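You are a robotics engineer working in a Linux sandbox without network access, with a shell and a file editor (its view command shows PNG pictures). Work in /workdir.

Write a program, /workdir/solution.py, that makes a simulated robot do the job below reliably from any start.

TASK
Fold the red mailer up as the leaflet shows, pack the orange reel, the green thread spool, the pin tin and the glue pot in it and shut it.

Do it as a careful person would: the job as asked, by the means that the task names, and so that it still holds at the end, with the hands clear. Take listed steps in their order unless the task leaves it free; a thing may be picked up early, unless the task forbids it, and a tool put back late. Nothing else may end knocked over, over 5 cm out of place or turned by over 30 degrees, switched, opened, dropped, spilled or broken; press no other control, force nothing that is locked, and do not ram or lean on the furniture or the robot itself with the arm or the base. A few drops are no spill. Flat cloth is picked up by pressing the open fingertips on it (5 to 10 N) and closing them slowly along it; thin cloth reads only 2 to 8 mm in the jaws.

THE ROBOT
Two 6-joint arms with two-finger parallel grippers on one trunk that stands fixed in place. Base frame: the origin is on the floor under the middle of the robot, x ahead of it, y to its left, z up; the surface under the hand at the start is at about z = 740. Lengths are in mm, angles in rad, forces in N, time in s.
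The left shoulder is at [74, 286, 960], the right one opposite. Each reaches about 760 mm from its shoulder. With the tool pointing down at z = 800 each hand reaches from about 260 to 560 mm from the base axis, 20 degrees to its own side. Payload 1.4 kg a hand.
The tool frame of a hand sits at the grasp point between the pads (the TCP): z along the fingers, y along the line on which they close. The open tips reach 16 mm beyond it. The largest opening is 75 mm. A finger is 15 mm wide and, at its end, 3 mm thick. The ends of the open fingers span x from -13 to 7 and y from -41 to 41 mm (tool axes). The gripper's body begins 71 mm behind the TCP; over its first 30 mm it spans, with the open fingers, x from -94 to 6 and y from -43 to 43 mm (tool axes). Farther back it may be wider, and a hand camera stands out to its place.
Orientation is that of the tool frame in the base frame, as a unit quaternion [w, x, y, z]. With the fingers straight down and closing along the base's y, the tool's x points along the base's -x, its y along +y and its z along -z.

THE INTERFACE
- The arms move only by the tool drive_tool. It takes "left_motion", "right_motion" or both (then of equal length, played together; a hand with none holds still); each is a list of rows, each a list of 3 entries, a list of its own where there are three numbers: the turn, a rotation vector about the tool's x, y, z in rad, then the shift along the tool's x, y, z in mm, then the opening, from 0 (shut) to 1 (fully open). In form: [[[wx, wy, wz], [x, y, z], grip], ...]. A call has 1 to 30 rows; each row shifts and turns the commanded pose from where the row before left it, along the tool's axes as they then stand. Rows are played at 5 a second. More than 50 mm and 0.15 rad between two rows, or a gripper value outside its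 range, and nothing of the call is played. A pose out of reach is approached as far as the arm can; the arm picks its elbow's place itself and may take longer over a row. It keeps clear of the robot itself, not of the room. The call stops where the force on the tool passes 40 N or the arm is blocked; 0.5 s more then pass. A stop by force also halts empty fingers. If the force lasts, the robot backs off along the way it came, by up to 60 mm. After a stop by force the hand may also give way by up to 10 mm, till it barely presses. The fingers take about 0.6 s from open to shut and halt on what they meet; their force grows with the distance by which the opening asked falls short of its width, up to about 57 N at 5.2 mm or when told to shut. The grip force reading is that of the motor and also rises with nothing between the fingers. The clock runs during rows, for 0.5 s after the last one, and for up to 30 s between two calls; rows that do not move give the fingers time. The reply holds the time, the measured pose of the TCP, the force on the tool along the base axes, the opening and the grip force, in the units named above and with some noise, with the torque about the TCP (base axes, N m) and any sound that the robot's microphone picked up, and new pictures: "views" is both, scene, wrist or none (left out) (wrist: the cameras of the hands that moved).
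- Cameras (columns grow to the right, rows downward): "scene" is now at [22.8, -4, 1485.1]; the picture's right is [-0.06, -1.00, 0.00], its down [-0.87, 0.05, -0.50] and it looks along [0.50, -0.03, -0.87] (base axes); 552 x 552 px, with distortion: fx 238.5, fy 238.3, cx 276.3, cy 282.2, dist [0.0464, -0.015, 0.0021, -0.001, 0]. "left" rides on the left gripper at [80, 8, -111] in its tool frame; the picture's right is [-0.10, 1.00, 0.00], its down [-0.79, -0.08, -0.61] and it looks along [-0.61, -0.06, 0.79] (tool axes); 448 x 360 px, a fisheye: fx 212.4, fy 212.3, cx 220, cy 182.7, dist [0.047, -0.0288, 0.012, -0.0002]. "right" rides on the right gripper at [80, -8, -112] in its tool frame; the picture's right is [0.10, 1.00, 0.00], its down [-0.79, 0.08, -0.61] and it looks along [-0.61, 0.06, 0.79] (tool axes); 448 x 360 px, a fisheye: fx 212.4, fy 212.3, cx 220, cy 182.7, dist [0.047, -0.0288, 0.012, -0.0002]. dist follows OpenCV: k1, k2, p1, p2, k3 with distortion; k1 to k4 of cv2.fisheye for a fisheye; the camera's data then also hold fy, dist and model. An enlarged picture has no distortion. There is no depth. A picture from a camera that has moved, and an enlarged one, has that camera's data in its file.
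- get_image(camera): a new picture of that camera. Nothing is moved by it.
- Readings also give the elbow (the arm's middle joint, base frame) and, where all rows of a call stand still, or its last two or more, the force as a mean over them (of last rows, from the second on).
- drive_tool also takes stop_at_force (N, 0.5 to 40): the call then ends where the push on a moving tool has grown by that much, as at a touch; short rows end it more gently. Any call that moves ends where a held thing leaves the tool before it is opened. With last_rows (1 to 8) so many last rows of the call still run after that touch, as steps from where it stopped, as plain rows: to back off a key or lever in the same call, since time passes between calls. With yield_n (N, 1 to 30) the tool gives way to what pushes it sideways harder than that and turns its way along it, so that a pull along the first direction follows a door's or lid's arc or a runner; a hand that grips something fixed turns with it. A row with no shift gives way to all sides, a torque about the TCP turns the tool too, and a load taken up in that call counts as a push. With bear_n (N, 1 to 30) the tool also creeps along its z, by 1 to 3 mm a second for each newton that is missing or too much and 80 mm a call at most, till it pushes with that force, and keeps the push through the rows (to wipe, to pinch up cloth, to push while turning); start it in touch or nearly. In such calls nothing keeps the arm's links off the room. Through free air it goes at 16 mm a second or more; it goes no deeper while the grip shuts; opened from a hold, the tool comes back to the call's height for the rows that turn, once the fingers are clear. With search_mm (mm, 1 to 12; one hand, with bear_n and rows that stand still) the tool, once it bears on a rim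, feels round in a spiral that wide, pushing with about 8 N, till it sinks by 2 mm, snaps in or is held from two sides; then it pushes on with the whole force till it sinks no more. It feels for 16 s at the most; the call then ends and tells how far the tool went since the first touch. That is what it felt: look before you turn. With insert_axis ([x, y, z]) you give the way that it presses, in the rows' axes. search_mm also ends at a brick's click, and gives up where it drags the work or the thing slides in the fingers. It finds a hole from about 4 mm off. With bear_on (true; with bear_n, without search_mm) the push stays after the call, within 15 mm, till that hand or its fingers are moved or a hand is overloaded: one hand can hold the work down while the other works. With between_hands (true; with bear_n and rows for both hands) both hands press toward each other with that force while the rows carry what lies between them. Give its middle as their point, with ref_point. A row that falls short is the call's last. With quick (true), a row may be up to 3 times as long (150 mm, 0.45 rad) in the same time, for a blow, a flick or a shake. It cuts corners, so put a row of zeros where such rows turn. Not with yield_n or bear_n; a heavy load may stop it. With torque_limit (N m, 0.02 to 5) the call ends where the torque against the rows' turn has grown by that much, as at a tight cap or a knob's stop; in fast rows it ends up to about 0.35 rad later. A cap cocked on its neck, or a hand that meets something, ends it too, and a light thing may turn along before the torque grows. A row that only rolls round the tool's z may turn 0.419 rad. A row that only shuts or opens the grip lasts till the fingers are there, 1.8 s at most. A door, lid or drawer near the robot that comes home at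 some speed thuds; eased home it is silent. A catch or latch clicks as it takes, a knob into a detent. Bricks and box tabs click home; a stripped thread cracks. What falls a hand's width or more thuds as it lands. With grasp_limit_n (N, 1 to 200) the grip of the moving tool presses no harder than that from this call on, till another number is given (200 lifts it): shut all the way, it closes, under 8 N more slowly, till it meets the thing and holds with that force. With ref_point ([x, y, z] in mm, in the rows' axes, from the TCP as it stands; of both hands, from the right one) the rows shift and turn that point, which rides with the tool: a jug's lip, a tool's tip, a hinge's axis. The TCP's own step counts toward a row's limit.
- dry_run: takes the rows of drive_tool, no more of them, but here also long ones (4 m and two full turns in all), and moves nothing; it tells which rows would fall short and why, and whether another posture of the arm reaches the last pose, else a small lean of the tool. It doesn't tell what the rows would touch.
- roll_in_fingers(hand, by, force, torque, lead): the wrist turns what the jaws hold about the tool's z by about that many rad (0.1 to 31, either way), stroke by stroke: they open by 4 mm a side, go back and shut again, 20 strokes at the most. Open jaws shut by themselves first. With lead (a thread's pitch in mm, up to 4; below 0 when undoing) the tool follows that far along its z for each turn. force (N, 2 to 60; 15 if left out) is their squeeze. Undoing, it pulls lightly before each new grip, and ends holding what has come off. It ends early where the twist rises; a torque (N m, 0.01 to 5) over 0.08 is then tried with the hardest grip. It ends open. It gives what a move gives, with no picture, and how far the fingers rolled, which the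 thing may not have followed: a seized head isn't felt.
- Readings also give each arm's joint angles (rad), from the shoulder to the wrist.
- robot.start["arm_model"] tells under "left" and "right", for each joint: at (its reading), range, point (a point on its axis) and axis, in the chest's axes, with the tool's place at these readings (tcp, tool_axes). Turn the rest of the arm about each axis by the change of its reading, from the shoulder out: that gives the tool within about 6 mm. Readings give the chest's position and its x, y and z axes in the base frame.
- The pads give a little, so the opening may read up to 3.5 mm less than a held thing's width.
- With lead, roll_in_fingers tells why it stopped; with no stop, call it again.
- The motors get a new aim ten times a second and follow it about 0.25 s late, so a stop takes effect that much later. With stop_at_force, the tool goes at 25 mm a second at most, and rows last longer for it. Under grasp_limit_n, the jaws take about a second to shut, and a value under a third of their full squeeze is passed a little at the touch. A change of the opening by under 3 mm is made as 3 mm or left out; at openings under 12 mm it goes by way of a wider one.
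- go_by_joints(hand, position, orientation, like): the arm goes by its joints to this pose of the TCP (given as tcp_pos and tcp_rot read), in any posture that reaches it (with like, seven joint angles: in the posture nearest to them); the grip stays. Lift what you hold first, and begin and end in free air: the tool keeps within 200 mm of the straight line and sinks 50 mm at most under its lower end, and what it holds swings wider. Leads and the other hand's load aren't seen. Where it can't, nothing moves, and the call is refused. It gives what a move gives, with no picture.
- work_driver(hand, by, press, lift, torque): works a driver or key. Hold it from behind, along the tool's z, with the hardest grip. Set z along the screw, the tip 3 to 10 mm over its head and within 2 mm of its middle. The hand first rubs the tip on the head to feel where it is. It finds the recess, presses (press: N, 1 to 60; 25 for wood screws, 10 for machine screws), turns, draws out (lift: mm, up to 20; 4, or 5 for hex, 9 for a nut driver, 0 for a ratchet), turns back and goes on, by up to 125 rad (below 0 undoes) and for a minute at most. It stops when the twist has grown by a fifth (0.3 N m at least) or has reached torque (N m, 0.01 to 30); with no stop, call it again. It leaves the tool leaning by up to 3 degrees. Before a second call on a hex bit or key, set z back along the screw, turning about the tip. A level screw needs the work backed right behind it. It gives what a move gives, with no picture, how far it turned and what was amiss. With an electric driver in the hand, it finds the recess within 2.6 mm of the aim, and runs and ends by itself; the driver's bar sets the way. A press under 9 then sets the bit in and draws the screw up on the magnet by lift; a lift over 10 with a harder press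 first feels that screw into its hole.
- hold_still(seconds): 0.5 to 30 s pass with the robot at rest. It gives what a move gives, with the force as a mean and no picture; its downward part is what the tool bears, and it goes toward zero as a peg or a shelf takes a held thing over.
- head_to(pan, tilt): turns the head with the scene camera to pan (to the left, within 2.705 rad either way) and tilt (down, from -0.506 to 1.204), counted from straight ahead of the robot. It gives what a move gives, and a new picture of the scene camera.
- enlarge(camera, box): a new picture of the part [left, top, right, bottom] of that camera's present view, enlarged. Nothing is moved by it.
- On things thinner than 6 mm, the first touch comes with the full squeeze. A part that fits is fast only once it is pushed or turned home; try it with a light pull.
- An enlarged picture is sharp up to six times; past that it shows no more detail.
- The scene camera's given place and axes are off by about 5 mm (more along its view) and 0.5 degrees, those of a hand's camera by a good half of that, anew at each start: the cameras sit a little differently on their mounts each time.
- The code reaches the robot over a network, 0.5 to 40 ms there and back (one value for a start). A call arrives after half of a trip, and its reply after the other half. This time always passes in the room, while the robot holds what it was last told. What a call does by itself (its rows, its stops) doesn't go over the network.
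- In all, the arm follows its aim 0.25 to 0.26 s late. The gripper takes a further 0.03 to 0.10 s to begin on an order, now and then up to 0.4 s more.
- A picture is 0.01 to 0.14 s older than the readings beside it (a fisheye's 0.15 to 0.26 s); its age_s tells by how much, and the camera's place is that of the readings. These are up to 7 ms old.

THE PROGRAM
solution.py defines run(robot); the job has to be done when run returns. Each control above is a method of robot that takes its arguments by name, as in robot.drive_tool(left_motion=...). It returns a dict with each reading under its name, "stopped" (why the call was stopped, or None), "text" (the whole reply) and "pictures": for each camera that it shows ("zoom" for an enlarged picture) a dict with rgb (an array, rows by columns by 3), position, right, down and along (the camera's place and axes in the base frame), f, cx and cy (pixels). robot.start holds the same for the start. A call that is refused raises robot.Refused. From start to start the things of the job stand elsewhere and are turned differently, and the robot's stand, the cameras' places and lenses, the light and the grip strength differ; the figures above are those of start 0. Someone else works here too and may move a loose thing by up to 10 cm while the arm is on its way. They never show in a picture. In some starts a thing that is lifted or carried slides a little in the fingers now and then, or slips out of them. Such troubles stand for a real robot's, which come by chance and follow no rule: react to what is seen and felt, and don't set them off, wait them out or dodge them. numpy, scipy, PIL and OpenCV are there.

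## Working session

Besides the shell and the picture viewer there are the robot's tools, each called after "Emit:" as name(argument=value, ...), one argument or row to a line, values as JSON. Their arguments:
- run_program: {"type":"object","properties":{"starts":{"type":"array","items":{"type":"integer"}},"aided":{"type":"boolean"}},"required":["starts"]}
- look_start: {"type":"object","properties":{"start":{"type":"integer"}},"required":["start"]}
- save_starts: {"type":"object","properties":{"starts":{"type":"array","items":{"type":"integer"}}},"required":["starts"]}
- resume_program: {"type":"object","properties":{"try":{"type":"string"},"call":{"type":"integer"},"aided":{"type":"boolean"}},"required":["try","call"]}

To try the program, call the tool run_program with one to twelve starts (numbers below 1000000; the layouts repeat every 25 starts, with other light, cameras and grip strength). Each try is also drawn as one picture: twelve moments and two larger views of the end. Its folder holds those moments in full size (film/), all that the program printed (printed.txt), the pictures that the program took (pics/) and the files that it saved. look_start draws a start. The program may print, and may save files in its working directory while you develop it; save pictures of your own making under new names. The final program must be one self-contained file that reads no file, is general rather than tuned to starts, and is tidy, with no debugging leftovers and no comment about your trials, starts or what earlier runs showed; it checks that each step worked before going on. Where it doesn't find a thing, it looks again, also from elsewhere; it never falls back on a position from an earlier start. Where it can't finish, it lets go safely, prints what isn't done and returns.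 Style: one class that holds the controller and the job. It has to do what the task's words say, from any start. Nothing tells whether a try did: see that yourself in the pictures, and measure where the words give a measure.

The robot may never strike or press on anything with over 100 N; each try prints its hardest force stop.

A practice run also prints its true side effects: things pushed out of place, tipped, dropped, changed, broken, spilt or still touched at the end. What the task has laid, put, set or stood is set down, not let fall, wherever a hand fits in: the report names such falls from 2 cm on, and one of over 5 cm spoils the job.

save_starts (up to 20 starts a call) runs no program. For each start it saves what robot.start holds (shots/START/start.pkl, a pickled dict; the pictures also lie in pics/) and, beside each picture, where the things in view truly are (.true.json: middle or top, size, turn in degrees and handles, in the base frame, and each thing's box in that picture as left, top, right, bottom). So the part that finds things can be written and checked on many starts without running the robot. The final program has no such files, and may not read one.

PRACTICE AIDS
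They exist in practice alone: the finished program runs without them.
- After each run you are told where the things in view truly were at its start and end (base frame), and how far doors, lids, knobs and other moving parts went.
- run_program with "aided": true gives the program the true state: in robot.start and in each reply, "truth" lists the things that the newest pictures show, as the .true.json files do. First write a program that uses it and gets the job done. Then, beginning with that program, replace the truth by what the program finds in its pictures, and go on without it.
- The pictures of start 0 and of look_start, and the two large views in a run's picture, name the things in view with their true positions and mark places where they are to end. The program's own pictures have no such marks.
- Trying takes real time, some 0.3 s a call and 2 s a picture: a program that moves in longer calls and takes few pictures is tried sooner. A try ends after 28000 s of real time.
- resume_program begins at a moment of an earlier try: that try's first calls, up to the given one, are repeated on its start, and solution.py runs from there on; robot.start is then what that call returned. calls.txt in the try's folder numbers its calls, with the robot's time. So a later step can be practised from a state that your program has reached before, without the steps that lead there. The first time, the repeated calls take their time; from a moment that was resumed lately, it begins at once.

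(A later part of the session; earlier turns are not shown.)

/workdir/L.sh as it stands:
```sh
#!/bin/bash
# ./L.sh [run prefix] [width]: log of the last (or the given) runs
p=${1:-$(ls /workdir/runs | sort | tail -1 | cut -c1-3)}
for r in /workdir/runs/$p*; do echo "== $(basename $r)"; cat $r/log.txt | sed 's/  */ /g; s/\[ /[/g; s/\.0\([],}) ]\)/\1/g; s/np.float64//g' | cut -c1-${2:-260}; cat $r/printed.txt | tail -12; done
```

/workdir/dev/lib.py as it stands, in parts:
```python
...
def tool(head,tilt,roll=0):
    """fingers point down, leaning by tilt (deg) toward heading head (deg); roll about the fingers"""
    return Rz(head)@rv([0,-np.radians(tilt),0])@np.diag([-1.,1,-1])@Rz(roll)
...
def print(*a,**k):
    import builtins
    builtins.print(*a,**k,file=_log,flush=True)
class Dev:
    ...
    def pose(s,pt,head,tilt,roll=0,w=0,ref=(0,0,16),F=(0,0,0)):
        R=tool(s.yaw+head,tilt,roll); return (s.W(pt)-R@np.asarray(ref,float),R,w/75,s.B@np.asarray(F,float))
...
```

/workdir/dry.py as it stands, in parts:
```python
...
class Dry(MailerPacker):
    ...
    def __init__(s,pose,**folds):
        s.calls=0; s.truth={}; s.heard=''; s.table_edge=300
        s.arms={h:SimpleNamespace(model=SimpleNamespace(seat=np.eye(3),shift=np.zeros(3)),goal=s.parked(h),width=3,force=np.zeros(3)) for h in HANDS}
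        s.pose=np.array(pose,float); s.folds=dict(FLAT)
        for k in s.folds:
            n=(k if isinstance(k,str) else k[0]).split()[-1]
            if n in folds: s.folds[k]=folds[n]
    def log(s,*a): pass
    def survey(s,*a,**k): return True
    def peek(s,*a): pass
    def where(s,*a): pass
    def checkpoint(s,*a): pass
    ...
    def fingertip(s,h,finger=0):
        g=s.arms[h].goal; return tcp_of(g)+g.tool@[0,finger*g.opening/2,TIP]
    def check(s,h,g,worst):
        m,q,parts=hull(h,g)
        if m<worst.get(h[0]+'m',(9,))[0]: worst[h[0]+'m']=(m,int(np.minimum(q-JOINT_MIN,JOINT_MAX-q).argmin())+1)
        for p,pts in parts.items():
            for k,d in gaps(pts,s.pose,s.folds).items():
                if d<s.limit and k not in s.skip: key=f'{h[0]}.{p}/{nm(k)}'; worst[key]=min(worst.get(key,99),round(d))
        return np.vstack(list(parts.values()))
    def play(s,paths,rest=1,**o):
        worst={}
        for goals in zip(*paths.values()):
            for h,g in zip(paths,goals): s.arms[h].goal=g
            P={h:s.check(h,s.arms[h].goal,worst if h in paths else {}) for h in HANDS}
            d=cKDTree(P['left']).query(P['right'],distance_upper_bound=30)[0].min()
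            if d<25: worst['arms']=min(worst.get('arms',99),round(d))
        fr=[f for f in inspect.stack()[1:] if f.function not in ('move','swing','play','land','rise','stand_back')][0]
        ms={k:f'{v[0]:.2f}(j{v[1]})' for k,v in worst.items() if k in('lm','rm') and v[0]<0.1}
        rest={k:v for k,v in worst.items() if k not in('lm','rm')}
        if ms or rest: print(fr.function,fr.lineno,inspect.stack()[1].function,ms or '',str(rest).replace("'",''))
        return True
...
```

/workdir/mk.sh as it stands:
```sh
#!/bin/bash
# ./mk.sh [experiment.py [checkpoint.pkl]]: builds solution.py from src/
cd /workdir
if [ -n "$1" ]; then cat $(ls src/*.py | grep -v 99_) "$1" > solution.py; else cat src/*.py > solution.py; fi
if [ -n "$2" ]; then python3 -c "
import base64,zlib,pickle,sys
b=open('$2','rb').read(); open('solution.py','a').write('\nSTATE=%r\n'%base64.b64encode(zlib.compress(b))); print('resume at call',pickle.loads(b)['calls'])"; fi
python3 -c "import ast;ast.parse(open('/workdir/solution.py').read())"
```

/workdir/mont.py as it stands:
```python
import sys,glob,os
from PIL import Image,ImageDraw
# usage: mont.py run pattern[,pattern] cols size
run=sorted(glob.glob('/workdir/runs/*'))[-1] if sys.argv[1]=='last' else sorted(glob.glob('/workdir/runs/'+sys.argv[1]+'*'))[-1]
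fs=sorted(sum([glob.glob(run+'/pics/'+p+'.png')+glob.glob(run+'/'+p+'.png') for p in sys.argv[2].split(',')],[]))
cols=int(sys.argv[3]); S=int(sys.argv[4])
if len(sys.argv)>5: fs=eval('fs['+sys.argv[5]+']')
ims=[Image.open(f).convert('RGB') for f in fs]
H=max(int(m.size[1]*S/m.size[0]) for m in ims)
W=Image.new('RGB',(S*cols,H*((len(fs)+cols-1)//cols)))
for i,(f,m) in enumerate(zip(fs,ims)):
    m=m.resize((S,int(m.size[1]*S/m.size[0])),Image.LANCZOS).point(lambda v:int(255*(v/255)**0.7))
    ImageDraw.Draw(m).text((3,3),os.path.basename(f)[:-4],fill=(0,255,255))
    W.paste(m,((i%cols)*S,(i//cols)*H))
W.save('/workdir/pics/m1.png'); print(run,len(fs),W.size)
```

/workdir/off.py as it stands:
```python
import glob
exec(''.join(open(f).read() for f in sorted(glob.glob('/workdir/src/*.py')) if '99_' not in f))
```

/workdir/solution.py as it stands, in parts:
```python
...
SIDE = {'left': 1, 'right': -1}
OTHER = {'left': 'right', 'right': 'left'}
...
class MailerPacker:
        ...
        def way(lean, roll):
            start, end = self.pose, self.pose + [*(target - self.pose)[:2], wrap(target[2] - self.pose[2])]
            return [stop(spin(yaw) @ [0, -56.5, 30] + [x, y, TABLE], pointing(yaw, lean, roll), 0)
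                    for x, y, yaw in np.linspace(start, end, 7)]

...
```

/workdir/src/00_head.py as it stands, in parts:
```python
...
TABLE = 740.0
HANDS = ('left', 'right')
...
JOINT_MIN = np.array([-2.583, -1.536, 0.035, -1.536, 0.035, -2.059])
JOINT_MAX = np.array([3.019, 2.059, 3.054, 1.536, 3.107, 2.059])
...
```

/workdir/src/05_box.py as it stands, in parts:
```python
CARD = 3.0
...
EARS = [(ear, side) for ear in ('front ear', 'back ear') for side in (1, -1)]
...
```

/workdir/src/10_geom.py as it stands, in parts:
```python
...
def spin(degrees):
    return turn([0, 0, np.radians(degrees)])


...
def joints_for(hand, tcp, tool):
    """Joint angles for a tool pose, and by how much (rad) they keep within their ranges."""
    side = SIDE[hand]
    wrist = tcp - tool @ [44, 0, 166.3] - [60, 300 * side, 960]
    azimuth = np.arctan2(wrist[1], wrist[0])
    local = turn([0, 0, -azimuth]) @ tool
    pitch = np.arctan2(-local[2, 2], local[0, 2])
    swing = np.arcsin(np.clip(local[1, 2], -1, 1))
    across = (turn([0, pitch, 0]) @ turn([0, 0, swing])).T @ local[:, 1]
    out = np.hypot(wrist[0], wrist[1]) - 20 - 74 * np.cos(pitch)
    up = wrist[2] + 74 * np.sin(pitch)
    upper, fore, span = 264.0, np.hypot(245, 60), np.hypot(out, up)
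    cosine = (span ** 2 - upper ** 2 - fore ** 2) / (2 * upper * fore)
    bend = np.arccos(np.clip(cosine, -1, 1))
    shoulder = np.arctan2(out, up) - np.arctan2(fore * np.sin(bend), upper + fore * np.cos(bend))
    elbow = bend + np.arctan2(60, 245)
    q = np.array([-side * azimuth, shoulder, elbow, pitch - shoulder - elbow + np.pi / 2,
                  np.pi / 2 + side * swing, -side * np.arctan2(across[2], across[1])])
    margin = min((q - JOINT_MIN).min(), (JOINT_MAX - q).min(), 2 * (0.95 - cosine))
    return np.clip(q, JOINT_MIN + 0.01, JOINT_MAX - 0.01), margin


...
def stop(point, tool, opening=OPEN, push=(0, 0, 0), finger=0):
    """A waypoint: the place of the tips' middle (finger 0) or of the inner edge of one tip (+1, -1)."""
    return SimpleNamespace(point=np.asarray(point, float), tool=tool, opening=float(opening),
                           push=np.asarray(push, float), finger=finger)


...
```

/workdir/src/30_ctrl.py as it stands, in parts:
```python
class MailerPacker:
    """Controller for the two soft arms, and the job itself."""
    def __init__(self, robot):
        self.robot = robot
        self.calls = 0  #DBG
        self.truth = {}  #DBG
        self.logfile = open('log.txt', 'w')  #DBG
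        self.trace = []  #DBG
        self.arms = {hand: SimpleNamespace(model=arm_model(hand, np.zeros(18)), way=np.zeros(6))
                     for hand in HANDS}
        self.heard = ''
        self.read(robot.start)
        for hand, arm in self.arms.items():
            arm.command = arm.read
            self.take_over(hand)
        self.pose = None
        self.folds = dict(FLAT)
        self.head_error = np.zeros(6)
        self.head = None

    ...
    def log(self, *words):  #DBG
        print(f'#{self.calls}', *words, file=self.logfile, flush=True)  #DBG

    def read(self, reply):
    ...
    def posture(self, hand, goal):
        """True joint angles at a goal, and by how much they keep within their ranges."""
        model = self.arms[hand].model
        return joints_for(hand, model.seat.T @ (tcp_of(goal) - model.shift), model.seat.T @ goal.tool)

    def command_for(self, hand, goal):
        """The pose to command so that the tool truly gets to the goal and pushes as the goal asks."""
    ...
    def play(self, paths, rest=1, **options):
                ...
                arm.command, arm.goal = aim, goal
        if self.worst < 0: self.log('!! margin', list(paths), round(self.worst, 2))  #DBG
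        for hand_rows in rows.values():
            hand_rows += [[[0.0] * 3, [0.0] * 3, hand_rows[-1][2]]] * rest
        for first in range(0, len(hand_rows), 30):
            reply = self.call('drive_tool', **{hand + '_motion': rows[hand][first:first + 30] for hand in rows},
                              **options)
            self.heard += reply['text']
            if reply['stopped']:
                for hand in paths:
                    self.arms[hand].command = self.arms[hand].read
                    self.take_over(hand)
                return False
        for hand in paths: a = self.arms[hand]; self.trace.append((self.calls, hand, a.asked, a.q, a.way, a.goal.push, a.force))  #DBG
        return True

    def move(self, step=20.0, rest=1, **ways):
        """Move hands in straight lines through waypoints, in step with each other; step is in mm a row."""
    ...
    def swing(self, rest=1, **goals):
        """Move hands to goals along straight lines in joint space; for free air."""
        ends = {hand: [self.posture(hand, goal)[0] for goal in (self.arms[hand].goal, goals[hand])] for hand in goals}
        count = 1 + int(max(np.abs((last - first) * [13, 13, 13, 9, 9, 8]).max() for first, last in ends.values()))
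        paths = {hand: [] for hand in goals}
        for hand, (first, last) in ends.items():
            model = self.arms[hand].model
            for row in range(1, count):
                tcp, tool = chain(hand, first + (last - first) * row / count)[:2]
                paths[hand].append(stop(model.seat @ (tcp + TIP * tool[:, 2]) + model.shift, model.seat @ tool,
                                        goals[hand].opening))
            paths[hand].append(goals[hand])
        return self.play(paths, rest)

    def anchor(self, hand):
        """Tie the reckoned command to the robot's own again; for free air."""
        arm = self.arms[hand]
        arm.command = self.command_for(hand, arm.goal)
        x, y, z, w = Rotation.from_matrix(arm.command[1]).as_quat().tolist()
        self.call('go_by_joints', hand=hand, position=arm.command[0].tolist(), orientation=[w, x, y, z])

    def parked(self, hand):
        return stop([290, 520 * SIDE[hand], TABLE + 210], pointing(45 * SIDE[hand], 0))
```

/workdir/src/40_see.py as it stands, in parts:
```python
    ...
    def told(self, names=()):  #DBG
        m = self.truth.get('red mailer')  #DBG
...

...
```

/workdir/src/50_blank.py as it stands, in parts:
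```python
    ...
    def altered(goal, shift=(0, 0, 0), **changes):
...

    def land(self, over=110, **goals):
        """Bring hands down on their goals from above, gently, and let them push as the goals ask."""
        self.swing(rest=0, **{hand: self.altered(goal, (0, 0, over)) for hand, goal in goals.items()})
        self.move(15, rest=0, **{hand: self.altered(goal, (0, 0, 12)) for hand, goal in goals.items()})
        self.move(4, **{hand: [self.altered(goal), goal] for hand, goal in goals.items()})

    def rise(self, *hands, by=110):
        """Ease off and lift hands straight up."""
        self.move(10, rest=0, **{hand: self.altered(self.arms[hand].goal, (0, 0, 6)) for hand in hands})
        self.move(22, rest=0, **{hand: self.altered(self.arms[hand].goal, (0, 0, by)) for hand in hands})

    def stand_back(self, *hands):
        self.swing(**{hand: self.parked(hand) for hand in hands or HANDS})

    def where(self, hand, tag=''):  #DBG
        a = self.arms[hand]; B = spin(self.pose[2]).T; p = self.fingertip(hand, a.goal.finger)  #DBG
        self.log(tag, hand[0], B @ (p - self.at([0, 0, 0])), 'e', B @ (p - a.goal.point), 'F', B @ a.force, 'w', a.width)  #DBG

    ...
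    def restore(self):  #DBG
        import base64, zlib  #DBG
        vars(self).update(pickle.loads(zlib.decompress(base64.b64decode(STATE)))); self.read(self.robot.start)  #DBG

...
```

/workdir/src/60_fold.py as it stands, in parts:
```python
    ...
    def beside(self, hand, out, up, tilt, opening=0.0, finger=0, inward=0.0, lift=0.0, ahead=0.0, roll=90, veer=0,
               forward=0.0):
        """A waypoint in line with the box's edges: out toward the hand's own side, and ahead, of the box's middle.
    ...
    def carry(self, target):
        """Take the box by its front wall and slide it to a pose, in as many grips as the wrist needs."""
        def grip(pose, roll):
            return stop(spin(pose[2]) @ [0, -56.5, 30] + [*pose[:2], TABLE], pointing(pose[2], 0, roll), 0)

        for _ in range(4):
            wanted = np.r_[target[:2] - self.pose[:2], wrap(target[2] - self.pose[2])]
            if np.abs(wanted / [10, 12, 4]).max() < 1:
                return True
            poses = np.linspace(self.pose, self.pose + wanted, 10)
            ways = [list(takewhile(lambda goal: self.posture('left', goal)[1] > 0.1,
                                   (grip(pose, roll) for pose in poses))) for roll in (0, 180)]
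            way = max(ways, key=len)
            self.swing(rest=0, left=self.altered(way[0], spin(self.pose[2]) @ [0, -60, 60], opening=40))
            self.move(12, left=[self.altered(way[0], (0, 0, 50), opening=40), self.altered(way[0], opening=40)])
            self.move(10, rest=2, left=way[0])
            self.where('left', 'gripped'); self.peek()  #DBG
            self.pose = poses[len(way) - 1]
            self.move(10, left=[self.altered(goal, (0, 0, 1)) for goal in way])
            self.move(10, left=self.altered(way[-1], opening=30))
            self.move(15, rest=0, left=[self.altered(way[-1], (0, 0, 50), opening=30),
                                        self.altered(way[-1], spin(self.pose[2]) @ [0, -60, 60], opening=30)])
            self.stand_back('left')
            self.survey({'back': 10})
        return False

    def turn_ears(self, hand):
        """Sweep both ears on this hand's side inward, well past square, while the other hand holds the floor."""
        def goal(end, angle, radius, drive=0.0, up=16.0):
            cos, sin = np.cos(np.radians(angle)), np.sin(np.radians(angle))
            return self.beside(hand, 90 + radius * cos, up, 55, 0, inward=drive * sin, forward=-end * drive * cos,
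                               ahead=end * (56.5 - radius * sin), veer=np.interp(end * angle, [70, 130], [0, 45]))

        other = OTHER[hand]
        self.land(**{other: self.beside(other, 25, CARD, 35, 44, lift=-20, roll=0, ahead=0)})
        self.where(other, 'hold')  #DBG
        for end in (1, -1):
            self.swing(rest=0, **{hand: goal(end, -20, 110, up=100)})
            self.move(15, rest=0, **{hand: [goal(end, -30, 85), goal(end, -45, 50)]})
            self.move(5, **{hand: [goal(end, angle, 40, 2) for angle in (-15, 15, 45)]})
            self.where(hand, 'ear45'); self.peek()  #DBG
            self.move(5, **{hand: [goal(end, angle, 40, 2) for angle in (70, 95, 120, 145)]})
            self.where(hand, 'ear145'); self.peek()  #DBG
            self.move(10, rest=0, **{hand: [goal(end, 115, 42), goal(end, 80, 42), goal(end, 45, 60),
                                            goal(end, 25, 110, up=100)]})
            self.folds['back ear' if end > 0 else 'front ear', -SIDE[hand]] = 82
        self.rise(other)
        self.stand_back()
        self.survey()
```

```bash
cd /workdir && python3 - <<'EOF'
s=open('/workdir/src/60_fold.py').read()
a=s.index('    def turn_ears(self, hand):')
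s=s[:a]+'''    def turn_ears(self, hand):
        """Sweep both ears on this hand's side inward, well past square, while the other hand holds the floor."""
        def goal(end, angle, radius, drive=0.0, up=22.0):
            cos, sin = np.cos(np.radians(angle)), np.sin(np.radians(angle))
            return self.beside(hand, 90 + radius * cos, up, 57, inward=drive * sin, forward=-end * drive * cos,
                               ahead=end * (56.5 - radius * sin), veer=15 if end < 0 else np.clip(angle, 0, 42))

        other = OTHER[hand]
        self.land(**{other: self.beside(other, 25, CARD, 35, lift=-25, roll=0, ahead=-8)})
        self.where(other, 'hold')  #DBG
        for end, name in ((1, 'back ear'), (-1, 'front ear')):
            self.swing(rest=0, **{hand: goal(end, -20, 130, up=70)})
            self.move(15, rest=0, **{hand: [goal(end, -35, 85), goal(end, -50, 50)]})
            self.move(5, **{hand: [goal(end, angle, 42, 2) for angle in (-20, 10, 40)]})
            self.where(hand, 'ear40'); self.peek()  #DBG
            self.move(5, **{hand: [goal(end, angle, 42, 2.5) for angle in (70, 95, 120, 135)]})
            self.where(hand, 'ear135'); self.peek()  #DBG
            self.move(5, **{hand: goal(end, 147, 42, 4)})
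            self.where(hand, 'ear147'); self.peek()  #DBG
            self.folds[name, -SIDE[hand]] = 82
            self.move(10, rest=0, **{hand: [goal(end, 115, 42), goal(end, 80, 42), goal(end, 45, 50),
                                            goal(end, 15, 130, up=70)]})
        self.rise(other)
        self.stand_back()
        self.survey()
'''
open('/workdir/src/60_fold.py','w').write(s)
s=open('/workdir/src/50_blank.py').read()
s=s.replace('''        """Bring hands down on their goals from above, gently, and let them push as the goals ask."""
        self.swing(rest=0, **{hand: self.altered(goal, (0, 0, over)) for hand, goal in goals.items()})''','''        """Bring hands down on their goals, fingers first, gently, and let them push as the goals ask."""
        self.swing(rest=0, **{hand: self.drawn_back(goal, over) for hand, goal in goals.items()})''')
s=s.replace('''    def land(self''','''    def drawn_back(self, goal, by):
        return self.altered(goal, [0, 0, 25] - by * goal.tool[:, 2])

    def land(self''').replace('over=110','over=100')
s=s.replace('''    def rise(self, *hands, by=110):
        """Ease off and lift hands straight up."""''','''    def rise(self, *hands, by=100):
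        """Ease off and draw hands back, up and out of the work."""''').replace("self.altered(self.arms[hand].goal, (0, 0, by))","self.drawn_back(self.arms[hand].goal, by)")
open('/workdir/src/50_blank.py','w').write(s)
EOF
cat > t.py <<'EOF'
exec(open('dry.py').read())
j=Dry([390,0,-90],front=88,back=88,flap=21,ear=-16)
j.turn_ears('right'); j.turn_ears('left')
EOF
time python3 t.py
```

```text
turn_ears 917 move  {r.finger/back ear+: 4}
turn_ears 924 move  {r.finger/back ear+: 0}
turn_ears 916 move  {r.finger/front ear+: 6}
turn_ears 917 move  {r.finger/front ear+: 5}
turn_ears 919 move  {r.finger/back ear+: 4}
turn_ears 921 move  {r.finger/back ear+: 7, r.finger/front: 6, r.finger/front ear+: 6, r.body/front ear+: 8}
turn_ears 924 move  {r.finger/front ear+: 0, r.finger/back ear+: 3}
turn_ears 927 swing  {l.finger/wing-: 3}
turn_ears 917 move  {l.finger/back ear-: 4}
turn_ears 924 move  {l.finger/back ear-: 0}
turn_ears 916 move  {l.finger/front ear-: 6}
turn_ears 917 move  {l.finger/front ear-: 5}
turn_ears 919 move  {l.finger/back ear-: 4}
turn_ears 921 move  {l.finger/back ear-: 7, l.finger/front: 6, l.finger/front ear-: 6, l.body/front ear-: 8}
turn_ears 924 move  {l.finger/front ear-: 0, l.finger/back ear-: 3}
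turn_ears 927 swing  {r.finger/wing+: 3}
real	0m10.864s
user	0m10.948s
sys	0m0.073s
```

```bash
cd /workdir && sed -i 's/        self.rise(other)$/        self.rise(other, by=150)/' src/60_fold.py && cat > ex/p1.py <<'EOF'

def run(robot):
    j=MailerPacker(robot); j.restore()
    j.folds.update({'back':88,'front':88,'lid':0,'flap':21,**{e:-18 for e in EARS}})
    j.survey()
    j.carry(np.array([390,0,-90.])); j.checkpoint('A')
    j.turn_ears('right'); j.turn_ears('left'); j.checkpoint('ears')
EOF
./mk.sh ex/p1.py runs/025_start24/ck_back.pkl
```

```text
resume at call 141
```

Emit:
resume_program(
  try="025_start24",
  call=141,
  aided=true,
)

```text
start 24: the program ran to its end; ended at 436 s after 73 calls; force stops 0; side effects: none; picture: runs/027_start24/film.png
truly, at the start (base frame, mm): red mailer middle [441.0, -41.0, 741.0], turned -75.0 degrees; orange reel middle [335.0, 239.0, 748.0], turned -17.0 degrees; red mailer inside top [445.0, -40.0, 743.0], turned -75.0 degrees; green thread spool middle [521.0, 208.0, 753.0], turned -32.0 degrees; pin tin middle [342.0, -353.0, 748.0], turned -68.0 degrees; glue pot middle [505.0, -315.0, 753.0], turned -179.0 degrees; red mailer left inner wall middle [391.0, 140.0, 741.0], turned to 0.0 degrees (shut 90.0, open 0.0); leaflet middle [750.0, 379.0, 873.0], turned -99.0 degrees; red mailer right front ear middle [390.0, -174.0, 741.0], turned to -0.0 degrees (shut 90.0, open 0.0); red mailer left wall top middle [400.0, 109.0, 741.0], turned to 0.0 degrees (shut 90.0, open 0.0); red mailer right inner wall middle [491.0, -223.0, 741.0], turned to 0.0 degrees (shut 90.0, open 0.0)
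truly, at the end (base frame, mm): red mailer middle [390.0, -2.0, 742.0], turned -92.0 degrees; orange reel middle [328.0, 244.0, 748.0], turned -26.0 degrees; red mailer inside top [394.0, -2.0, 743.0], turned -92.0 degrees; green thread spool middle [518.0, 217.0, 753.0], turned -44.0 degrees; pin tin middle [342.0, -353.0, 748.0], turned -68.0 degrees; glue pot middle [502.0, -283.0, 753.0], turned -178.0 degrees; red mailer right inner wall middle [382.0, -190.0, 743.0], turned to 0.0 degrees (shut 90.0, open 0.0); red mailer left inner wall middle [398.0, 186.0, 742.0], turned to -0.0 degrees (shut 90.0, open 0.0); red mailer right wall top middle [383.0, -158.0, 742.0], turned to 0.1 degrees (shut 90.0, open 0.0); leaflet middle [750.0, 379.0, 873.0], turned -99.0 degrees; red mailer left wall top middle [397.0, 154.0, 742.0], turned to 0.2 degrees (shut 90.0, open 0.0)
truly, parts that move: red mailer left inner wall turns from 90 (shut) to 0 (open) degrees: 0 at the start, 0 to 0 on the way, -0 at the end; red mailer right front ear turns from 90 (shut) to 0 (open) degrees: -0 at the start, -16.5 to -0 on the way, -16.3 at the end; red mailer left wall top turns from 90 (shut) to 0 (open) degrees: 0 at the start, 0 to 0.3 on the way, 0.2 at the end; red mailer right inner wall turns from 90 (shut) to 0 (open) degrees: 0 at the start, 0 to 0 on the way, 0 at the end; red mailer front wall turns from 90 (shut) to 0 (open) degrees: 89.1 at the start, 72.1 to 89.7 on the way, 72.1 at the end; red mailer left front ear turns from 90 (shut) to 0 (open) degrees: -15.9 at the start, -22.4 to -15.8 on the way, -16.3 at the end; red mailer lid turns from 90 (shut) to 0 (open) degrees: -0.2 at the start, -1.2 to -0.1 on the way, -1.1 at the end; red mailer back wall turns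 from 90 (shut) to 0 (open) degrees: 88.6 at the start, 76.1 to 88.6 on the way, 82.2 at the end
```

```bash
cd /workdir && ./L.sh; python3 mont.py last '*_zoom' 6 260 '-18:'
```

```text
== 027_start24
#141 !! None 3.20 times; it has an f, cx and cy of its own
#142 survey [390.8 33.8 -176.4] {} 134 0.61 | true [391, 33] -176 t0 
#145 gripped l [2.6 -54.2 30.7] e [2.6 2.3 0.7] F [-0.9 -0. 5.1] w 2.2
#146 | true [391, 30] -176 t0 frw=89 rfre=-16 bw=87 lefre=-16 rbe=-17
#151 survey [391.6 3.1 -109.3] {'back': 86} 276 0.91 | true [391, 4] -109 t0 lefre=-16
#154 gripped l [3.4 -60. 27.1] e [3.4 -3.5 -2.9] F [0. -0.3 5.1] w 2.1
#155 | true [389, 4] -109 t0 frw=90 rfre=-16 bw=85 lefre=-16 rbe=-17
#160 survey [389.5 2.6 -90.1] {'back': 79} 294 0.96 | true [389, 3] -90 t0 
#160 == checkpoint A
#164 hold l [-34. -15.3 -0.8] e [-9. -7.3 -3.8] F [-1.7 2.4 28.5] w 0.0
#167 ear40 r [117. 15.7 17.6] e [-5.2 -13.8 -4.4] F [0.3 3.2 -6. ] w 0.0
#168 | true [389, 3] -90 t0 rbe=25 frw=88 rfre=-16 bw=76 lefre=-16
#169 ear135 r [54.3 39. 36. ] e [-6. 12.2 14. ] F [1.3 -3.1 4.3] w 0.0
#170 | true [389, 3] -90 t0 rbe=25 frw=88 bw=76 lefre=-16 rfre=-16
#171 ear147 r [49.6 54.5 42. ] e [-5.2 20.9 20. ] F [1.3 -2.5 2.4] w 0.0
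#172 | true [389, 3] -90 t0 rbe=18 frw=88 bw=76 lefre=-16
#175 !! None right hand out of reach, approached as far as the arm can: row 2 (row 2: the arm would meet the robot's body; short by 5 mm and 0.017 rad)
#176 ear40 r [189.7 -45.3 55.4] e [67.5 -15.8 33.4] F [-0.1 -4.8 2.9] w 0.0
#177 | true [389, 3] -90 t0 frw=88 bw=76 rfre=-16 lefre=-16
#178 ear135 r [123.5 -60.6 56.9] e [63.2 -33.8 34.9] F [2. 5.1 -4.7] w 0.0
#179 | true [389, 3] -90 t0 rfre=-16 frw=88 bw=76 lefre=-16 rbe=18
#180 ear147 r [119.2 -74.4 56.6] e [64.4 -40.7 34.6] F [1.3 3.8 -3.6] w 0.0
#181 | true [389, 3] -90 t0 rfre=-16 frw=85 bw=76 lefre=-16
#185 !! None right hand out of reach, approached as far as the arm can: row 28 (row 28: joint 4 at its end (1 is at the shoulder); short by 13 mm and 0.035 rad)
#187 survey [389.6 2.4 -90.2] {} 206 0.72 | true [389, 3] -90 t0 lefre=-16
#191 hold r [89.8 -38.5 5.3] e [64.8 -30.5 2.3] F [-0.3 -0.1 16.4] w 0.0
#194 ear40 l [-79.8 -19. 28.2] e [42.3 -48.5 6.2] F [-2. 3.3 -4.7] w 0.0
#195 | true [397, -4] -96 t0 lefre=-22 rfre=-16 rbe=19 frw=80
#196 ear135 l [-17.3 -6.2 43.5] e [43. -33. 21.5] F [-1.8 -2.3 2.8] w 0.0
#197 | true [393, -3] -94 t0 rfre=-16 frw=72 bw=82 rbe=19 lefre=-16
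#198 ear147 l [-9.9 7.1 49.9] e [44.9 -26.5 27.9] F [-2.8 -2.4 2.7] w 0.0
#199 | true [393, -3] -94 t0 rfre=-16 frw=72 bw=82 rbe=19 lefre=-16
#202 !! None left hand out of reach, approached as far as the arm can: row 2 (row 2: the arm would meet the robot's body; short by 13 mm and 0 rad)
#203 ear40 l [-162.9 -55.9 72.7] e [-40.7 -26.4 50.7] F [0.9 -4.3 2.4] w 0.0
#204 | true [391, -1] -92 t0 rfre=-16 lefre=-16 rbe=19 frw=72
#205 ear135 l [-101.7 -77.4 81.4] e [-41.4 -50.6 59.4] F [-1.8 5.6 -4. ] w 0.0
#206 | true [391, -1] -92 t0 rfre=-16 lefre=-16 rbe=19 frw=72 bw=82
#207 ear147 l [-97.4 -95.4 78.2] e [-42.6 -61.7 56.2] F [-1.5 4.3 -4.4] w 0.0
#208 | true [391, -1] -92 t0 rfre=-16 lefre=-16 rbe=19 frw=72 bw=82
#212 !! None left hand out of reach, approached as far as the arm can: row 26 (row 26: joint 4 at its end (1 is at the shoulder); short by 13 mm and 0.035 rad)
#214 survey [390.2 -2.8 -92.5] {} 195 0.77 | true [390, -2] -92 t0 
#214 == checkpoint ears
/workdir/runs/027_start24 18 (1560, 780)
```

```bash
cd /workdir && python3 mont.py last '*_zoom' 4 380 '5:13'
```

```text
/workdir/runs/027_start24 8 (1520, 760)
```

View /workdir/pics/m1.png

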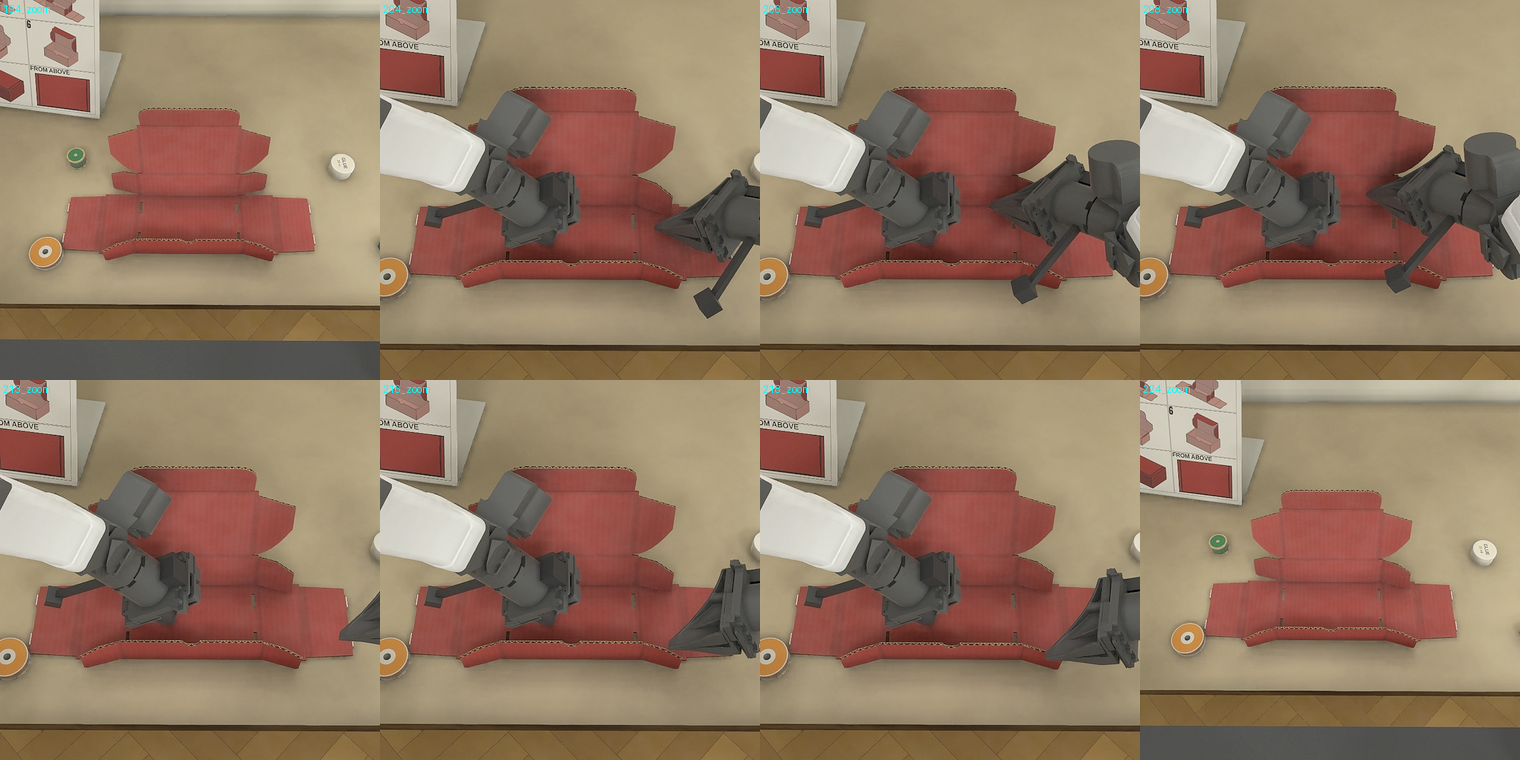

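```bash
cd /workdir && sed -i "s/'F', B @ a.force, 'w', a.width)  #DBG/'F', B @ a.force, 'w', a.width, *(['dq', np.round(1000 * (a.q - a.asked)).astype(int)] if np.linalg.norm(p - a.goal.point) > 9 else []))  #DBG/" src/50_blank.py && cat > ex/p1.py <<'EOF'

def run(robot):
    j=MailerPacker(robot); j.restore()
    def goal(end, angle, radius, drive=0.0, up=22.0, hand='right'):
        cos, sin = np.cos(np.radians(angle)), np.sin(np.radians(angle))
        return j.beside(hand, 90 + radius * cos, up, 57, inward=drive * sin, forward=-end * drive * cos,
                           ahead=end * (56.5 - radius * sin), veer=15 if end < 0 else np.clip(angle, 0, 42))
    j.pose=j.pose+[0,0,0]
    for k in range(2):
        j.swing(right=goal(1,-20,130,up=70)); j.where('right','a')
        for g in (goal(1,0,100,up=70),goal(1,40,100,up=90)):
            j.move(10,right=g); j.where('right','b')
        j.move(10,right=goal(1,-20,130,up=70))
        j.anchor('right'); j.where('right','anchored')
    # probe the body
    def probe(g,way,tag):
        j.swing(right=g); j.anchor('right'); tool=j.arms['right'].command[1]
        r=robot.dry_run(right_motion=[[[0,0,0],(tool.T@way).tolist(),0]]*30)
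        t=[l for l in r['text'].split('\n') if 'row' in l]
        j.log(tag,'tcp',j.arms['right'].command[0],'cam',j.arms['right'].command[0]+tool@[80,-8,-112],'wrist',j.arms['right'].command[0]-tool@[44,0,166],' | '.join(t)[:330])
    probe(j.beside('right',260,70,57,veer=15),np.array([-5,0,0]),'back')
    probe(j.beside('right',260,120,57,veer=15),np.array([-5,0,0]),'back')
    probe(j.beside('right',260,170,57,veer=15),np.array([-5,0,0]),'back')
    probe(j.beside('right',260,70,0,veer=15),np.array([-7,0,0]),'back')
    probe(j.beside('right',260,70,45,roll=0),np.array([-7,0,0]),'back')
    j.stand_back()
EOF
./mk.sh ex/p1.py runs/027_start24/ck_A.pkl
```

```text
resume at call 160
```

Emit:
resume_program(
  try="027_start24",
  call=160,
)

```text
start 24: the program ran to its end; ended at 356 s after 27 calls; force stops 0; side effects: none; picture: runs/028_start24/film.png
truly, at the start (base frame, mm): red mailer middle [441.0, -41.0, 741.0], turned -75.0 degrees; orange reel middle [335.0, 239.0, 748.0], turned -17.0 degrees; red mailer inside top [445.0, -40.0, 743.0], turned -75.0 degrees; green thread spool middle [521.0, 208.0, 753.0], turned -32.0 degrees; pin tin middle [342.0, -353.0, 748.0], turned -68.0 degrees; glue pot middle [505.0, -315.0, 753.0], turned -179.0 degrees; red mailer left inner wall middle [391.0, 140.0, 741.0], turned to 0.0 degrees (shut 90.0, open 0.0); leaflet middle [750.0, 379.0, 873.0], turned -99.0 degrees; red mailer right front ear middle [390.0, -174.0, 741.0], turned to -0.0 degrees (shut 90.0, open 0.0); red mailer left wall top middle [400.0, 109.0, 741.0], turned to 0.0 degrees (shut 90.0, open 0.0); red mailer right inner wall middle [491.0, -223.0, 741.0], turned to 0.0 degrees (shut 90.0, open 0.0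)
truly, at the end (base frame, mm): red mailer middle [389.0, 3.0, 741.0], turned -90.0 degrees; orange reel middle [328.0, 244.0, 748.0], turned -26.0 degrees; red mailer inside top [393.0, 3.0, 743.0], turned -90.0 degrees; green thread spool middle [518.0, 217.0, 753.0], turned -44.0 degrees; pin tin middle [342.0, -353.0, 748.0], turned -68.0 degrees; glue pot middle [502.0, -283.0, 753.0], turned -178.0 degrees; red mailer right inner wall middle [389.0, -185.0, 742.0], turned to 0.0 degrees (shut 90.0, open 0.0); red mailer left inner wall middle [389.0, 191.0, 742.0], turned to -0.0 degrees (shut 90.0, open 0.0); red mailer right wall top middle [389.0, -153.0, 742.0], turned to 0.1 degrees (shut 90.0, open 0.0); red mailer left wall top middle [389.0, 159.0, 742.0], turned to 0.3 degrees (shut 90.0, open 0.0)
truly, parts that move: red mailer left inner wall turns from 90 (shut) to 0 (open) degrees: 0 at the start, 0 to 0 on the way, -0 at the end; red mailer right front ear turns from 90 (shut) to 0 (open) degrees: -0 at the start, -15.9 to -0 on the way, -15.9 at the end; red mailer left wall top turns from 90 (shut) to 0 (open) degrees: 0 at the start, 0 to 0.3 on the way, 0.3 at the end; red mailer right inner wall turns from 90 (shut) to 0 (open) degrees: 0 at the start, 0 to 0 on the way, 0 at the end; red mailer front wall turns from 90 (shut) to 0 (open) degrees: 89.1 at the start, 88.5 to 89.7 on the way, 88.5 at the end; red mailer left front ear turns from 90 (shut) to 0 (open) degrees: -15.9 at the start, -15.9 to -15.9 on the way, -15.9 at the end; red mailer lid turns from 90 (shut) to 0 (open) degrees: -0.2 at the start, -0.4 to -0.1 on the way, -0.4 at the end; red mailer back wall turns from 90 (shut) to 0 (open) degrees: 88.6 at the start, 78.7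 to 88.6 on the way, 78.7 at the end
```

```bash
cd /workdir && ./L.sh "" 500
```

```text
== 028_start24
#160 !! None 3.10 times; it has an f, cx and cy of its own
#161 a r [208.9 102.2 69. ] e [-3.3 1.2 -1. ] F [-2.3 -9.5 2.8] w 0.0
#162 b r [190.3 55.9 67.9] e [0.3 -0.6 -2.1] F [3.1 8.2 -3.3] w 0.0
#163 b r [165.1 -10. 88.5] e [-1.5 -2.2 -1.5] F [2.2 4.4 -4.5] w 0.0
#165 anchored r [211.4 100.7 69.3] e [-0.7 -0.3 -0.7] F [-3.7 -11.4 1.9] w 0.0
#166 a r [211.5 100.7 69.2] e [-0.7 -0.3 -0.8] F [-4.9 -11. 2.4] w 0.0
#167 b r [190.4 56.2 68. ] e [0.4 -0.3 -2. ] F [4.1 9. -2.8] w 0.0
#168 b r [166.1 -9.6 86.7] e [-0.5 -1.8 -3.3] F [1.7 4.1 -4.2] w 0.0
#170 anchored r [213.5 102.4 71.1] e [1.4 1.5 1.1] F [-3.6 -7.8 2.1] w 0.0
#172 back tcp [393.1 -267.9 830.1] cam [289.7 -338.7 887.6] wrist [396.7 -417.1 915.1] every row is in reach
#174 back tcp [394.5 -268.6 887.4] cam [291.9 -339.6 946.1] wrist [399.3 -418.2 971.5] every row is in reach
#176 back tcp [392.4 -268. 937.6] cam [289.9 -339.1 996.3] wrist [397.2 -417.7 1021.7] every row is in reach
#178 back tcp [400. -255.1 820.5] cam [323.1 -233.6 932.9] wrist [443.4 -265.6 986.3] every row is in reach
#180 back tcp [381.9 -265.6 829. ] cam [385.6 -402.1 847.7] wrist [389.2 -355.8 975. ] right hand would fall short: row 29, 30 (row 29: the arm would meet the robot's body; short by 7 mm and 0 rad; no clear posture reaches the last pose from here)
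```

```bash
cd /workdir && python3 - <<'EOF'
s=open('/workdir/src/10_geom.py').read()
s=s.replace('''    margin = min((q - JOINT_MIN).min(), (JOINT_MAX - q).min(), 2 * (0.95 - cosine))
''','''    off_trunk = (tcp + tool @ CAMERA - TRUNK_CORNER)[[0, 2]].max()
    margin = min((q - JOINT_MIN).min(), (JOINT_MAX - q).min(), 2 * (0.95 - cosine), off_trunk / 200)
''')
open('/workdir/src/10_geom.py','w').write(s)
s=open('/workdir/src/00_head.py').read()
s=s.replace('APEX = ','CAMERA = np.array([80.0, 0.0, -111.0])\nTRUNK_CORNER = np.array([185.0, 0.0, 875.0])\nAPEX = ')
open('/workdir/src/00_head.py','w').write(s)
s=open('/workdir/src/30_ctrl.py').read()
s=s.replace('''            if reply['stopped']:
                for hand in paths:
                    self.arms[hand].command = self.arms[hand].read
''','''            if reply['stopped'] or 'out of reach' in reply['text']:
                for hand in paths:
                    self.arms[hand].command, self.arms[hand].adrift = self.arms[hand].read, True
''')
s=s.replace("way=np.zeros(6))\n                     for hand in HANDS}","way=np.zeros(6), adrift=True)\n                     for hand in HANDS}")
s=s.replace('''            paths[hand].append(goals[hand])
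        return self.play(paths, rest)
''','''            paths[hand].append(goals[hand])
        played = self.play(paths, rest)
        for hand in goals:
            if self.arms[hand].adrift:
                self.anchor(hand, goals[hand])
        return played

    def follow(self, hand, goals, step=5.0, limit=40.0):
        """Move a hand through goals against a resistance, aiming further each time by what it fell short."""
        lead = np.zeros(3)
        for goal in goals:
            self.move(step, **{hand: self.altered(goal, lead, push=goal.push)})
            short = goal.point - self.fingertip(hand, goal.finger)
            self.log('  follow', spin(self.pose[2]).T @ -short, 'lead', spin(self.pose[2]).T @ lead, self.told())  #DBG
            lead = lead + 0.7 * short
            lead /= max(1, np.linalg.norm(lead) / limit)
''')
s=s.replace('''    def anchor(self, hand):
        """Tie the reckoned command to the robot's own again; for free air."""
        arm = self.arms[hand]
        arm.command = self.command_for(hand, arm.goal)
''','''    def anchor(self, hand, goal):
        """Tie the reckoned command to the robot's own again, at a goal in free air."""
        arm = self.arms[hand]
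        arm.command, arm.goal, arm.adrift = self.command_for(hand, goal), goal, False
''')
s=s.replace("stop([290, 520 * SIDE[hand], TABLE + 210]","stop([290, 520 * SIDE[hand], TABLE + 190]")
open('/workdir/src/30_ctrl.py','w').write(s)
s=open('/workdir/src/50_blank.py').read()
s=s.replace("self.read(self.robot.start)  #DBG","self.read(self.robot.start); [setattr(a, 'adrift', False) for a in self.arms.values() if not hasattr(a, 'adrift')]  #DBG")
open('/workdir/src/50_blank.py','w').write(s)
s=open('/workdir/src/60_fold.py').read()
a=s.index('    def turn_ears(self, hand):')
s=s[:a]+'''    def turn_ears(self, hand):
        """Sweep both ears on this hand's side inward, well past square, while the other hand holds the floor."""
        def goal(end, angle, radius, drive=0.0, up=18.0):
            cos, sin = np.cos(np.radians(angle)), np.sin(np.radians(angle))
            return self.beside(hand, 90 + radius * cos, up, 57, inward=drive * sin, forward=-end * drive * cos,
                               ahead=end * (56.5 - radius * sin), veer=np.clip(angle, 0, 42 if end > 0 else 10))

        other = OTHER[hand]
        self.land(**{other: self.beside(other, 25, CARD, 35, lift=-25, roll=0, ahead=-8)})
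        self.where(other, 'hold')  #DBG
        for end, name in ((1, 'back ear'), (-1, 'front ear')):
            self.swing(rest=0, **{hand: goal(end, -20, 130, up=70)})
            self.move(15, rest=0, **{hand: [goal(end, -35, 85), goal(end, -55, 48)]})
            self.follow(hand, [goal(end, angle, 36, np.clip(angle / 20 + 1, 0, 1.5))
                               for angle in (-25, 0, 22, 44, 66, 88, 108, 126, 138, 144)])
            self.where(hand, 'ear'); self.peek()  #DBG
            self.folds[name, -SIDE[hand]] = 82
            self.move(10, rest=0, **{hand: [goal(end, 115, 40), goal(end, 80, 40), goal(end, 40, 45),
                                            goal(end, 10, 130, up=70)]})
        self.rise(other, by=150)
        self.stand_back()
        self.survey()
'''
s=s.replace('''            self.swing(rest=0, left=self.altered(way[0], spin(self.pose[2]) @ [0, -60, 60], opening=40))
            self.move(12, left=[self.altered(way[0], (0, 0, 50), opening=40), self.altered(way[0], opening=40)])
''','''            self.swing(rest=0, left=self.altered(way[0], (-30, 170, 60), opening=40))
            self.move(15, left=[self.altered(way[0], (0, 0, 50), opening=40), self.altered(way[0], opening=40)])
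''').replace("self.altered(way[-1], spin(self.pose[2]) @ [0, -60, 60], opening=30)","self.altered(way[-1], (-30, 170, 60), opening=30)")
open('/workdir/src/60_fold.py','w').write(s)
s=open('/workdir/dry.py').read()
s=s.replace("width=3,","width=3,adrift=False,").replace("if d<s.limit and","if d<(s.limit if not s.swinging else 22) and").replace("        worst={}\n        for goals","        worst={}; s.swinging=inspect.stack()[1].function=='swing'\n        for goals").replace("'stand_back')","'stand_back','follow')")
s=s.replace("    def log(s,*a): pass","    def log(s,*a): pass\n    def told(s,*a): return ''")
open('/workdir/dry.py','w').write(s)
EOF
cat > t.py <<'EOF'
exec(open('dry.py').read())
j=Dry([391,33,-176],front=88,back=88,flap=21,ear=-16)
print(j.posture('left',j.parked('left')))
j.carry(np.array([410,0,-90.])); print(j.pose)
j.turn_ears('right')
EOF
time python3 t.py
```

```text
(array([-0.8,  0.4,  1.5,  1.2,  1.6,  0. ]), np.float64(0.29087140274721834))
carry 910 move  {l.finger/front: 0}
carry 913 move  {l.finger/front: 0, l.finger/front ear-: 7, l.body/lid: 0, l.body/wing-: 6}
carry 914 move  {l.finger/front: 4}
carry 910 move  {l.finger/front: 0}
carry 913 move  {l.finger/front: 0}
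carry 914 move  {l.finger/front: 4}
[410.   0. -90.]
turn_ears 929 swing  {l.body/flap: 13}
turn_ears 934 move  {r.finger/back ear+: 0}
turn_ears 934 move  {r.finger/back ear+: 0}
turn_ears 934 move  {r.finger/back ear+: 4}
turn_ears 938 move  {r.finger/back ear+: 0}
turn_ears 933 move  {r.finger/front ear+: 0}
turn_ears 934 move  {r.finger/front ear+: 0}
turn_ears 934 move  {r.finger/front ear+: 1}
turn_ears 934 move  {r.finger/back ear+: 7}
turn_ears 934 move  {r.finger/back ear+: 4, r.body/wing+: 7}
turn_ears 934 move  {r.finger/back ear+: 6, r.body/wing+: 6}
turn_ears 934 move  {r.finger/back ear+: 7}
turn_ears 938 move  {r.finger/front ear+: 0, r.finger/back ear+: 2, r.body/wing+: 6}
real	0m7.867s
user	0m7.736s
sys	0m0.140s
```

```bash
cd /workdir && sed -i 's/self.land(\*\*{other: self.beside(other, 25, CARD, 35, lift=-25, roll=0, ahead=-8)})/self.land(140, **{other: self.beside(other, 25, CARD, 40, lift=-25, roll=0, ahead=-8)})/' src/60_fold.py && cat > ex/p1.py <<'EOF'

def run(robot):
    j=MailerPacker(robot); j.restore()
    j.folds.update({'back':88,'front':88,'lid':0,'flap':21,**{e:-18 for e in EARS}})
    j.survey()
    j.carry(np.array([410,0,-90.])); j.checkpoint('A')
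    j.turn_ears('right'); j.turn_ears('left'); j.checkpoint('ears')
EOF
./mk.sh ex/p1.py runs/025_start24/ck_back.pkl
```

```text
resume at call 141
```

Emit:
resume_program(
  try="025_start24",
  call=141,
  aided=true,
)

```text
start 24: the program ran to its end; ended at 467 s after 91 calls; force stops 1, the hardest at 40 N; side effects: none; picture: runs/029_start24/film.png
truly, at the start (base frame, mm): red mailer middle [441.0, -41.0, 741.0], turned -75.0 degrees; orange reel middle [335.0, 239.0, 748.0], turned -17.0 degrees; red mailer inside top [445.0, -40.0, 743.0], turned -75.0 degrees; green thread spool middle [521.0, 208.0, 753.0], turned -32.0 degrees; pin tin middle [342.0, -353.0, 748.0], turned -68.0 degrees; glue pot middle [505.0, -315.0, 753.0], turned -179.0 degrees; red mailer left inner wall middle [391.0, 140.0, 741.0], turned to 0.0 degrees (shut 90.0, open 0.0); leaflet middle [750.0, 379.0, 873.0], turned -99.0 degrees; red mailer right front ear middle [390.0, -174.0, 741.0], turned to -0.0 degrees (shut 90.0, open 0.0); red mailer left wall top middle [400.0, 109.0, 741.0], turned to 0.0 degrees (shut 90.0, open 0.0); red mailer right inner wall middle [491.0, -223.0, 741.0], turned to 0.0 degrees (shut 90.0, open 0.0)
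truly, at the end (base frame, mm): red mailer middle [431.0, -16.0, 741.0], turned -75.0 degrees; orange reel middle [335.0, 239.0, 748.0], turned -17.0 degrees; red mailer inside top [434.0, -15.0, 743.0], turned -75.0 degrees; green thread spool middle [503.0, 230.0, 753.0], turned -61.0 degrees; pin tin middle [342.0, -353.0, 748.0], turned -68.0 degrees; glue pot middle [502.0, -283.0, 753.0], turned -178.0 degrees; red mailer right inner wall middle [480.0, -198.0, 742.0], turned to 0.1 degrees (shut 90.0, open 0.0); red mailer right front ear middle [397.0, -144.0, 768.0], turned to -7.5 degrees (shut 90.0, open 0.0); red mailer right wall top middle [471.0, -167.0, 742.0], turned to 0.8 degrees (shut 90.0, open 0.0); red mailer left inner wall middle [382.0, 166.0, 742.0], turned to -0.0 degrees (shut 90.0, open 0.0); red mailer right outer wall middle [463.0, -135.0, 742.0], turned to 0.1 degrees (shut 90.0, open 0.0)
truly, parts that move: red mailer left inner wall turns from 90 (shut) to 0 (open) degrees: 0 at the start, 0 to 0 on the way, -0 at the end; red mailer right front ear turns from 90 (shut) to 0 (open) degrees: -0 at the start, -45.6 to 1.7 on the way, -7.5 at the end; red mailer left wall top turns from 90 (shut) to 0 (open) degrees: 0 at the start, 0 to 0.3 on the way, 0.2 at the end; red mailer right inner wall turns from 90 (shut) to 0 (open) degrees: 0 at the start, 0 to 0.1 on the way, 0.1 at the end; red mailer front wall turns from 90 (shut) to 0 (open) degrees: 89.1 at the start, 75.2 to 136.9 on the way, 78.1 at the end; red mailer left front ear turns from 90 (shut) to 0 (open) degrees: -15.9 at the start, -22.9 to 148.6 on the way, 78.3 at the end; red mailer right outer wall turns from 90 (shut) to 0 (open) degrees: 0 at the start, -1.1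 to 0.1 on the way, 0.1 at the end; red mailer right wall top turns from 90 (shut) to 0 (open) degrees: 0.1 at the start, 0.1 to 1.5 on the way, 0.8 at the end
```

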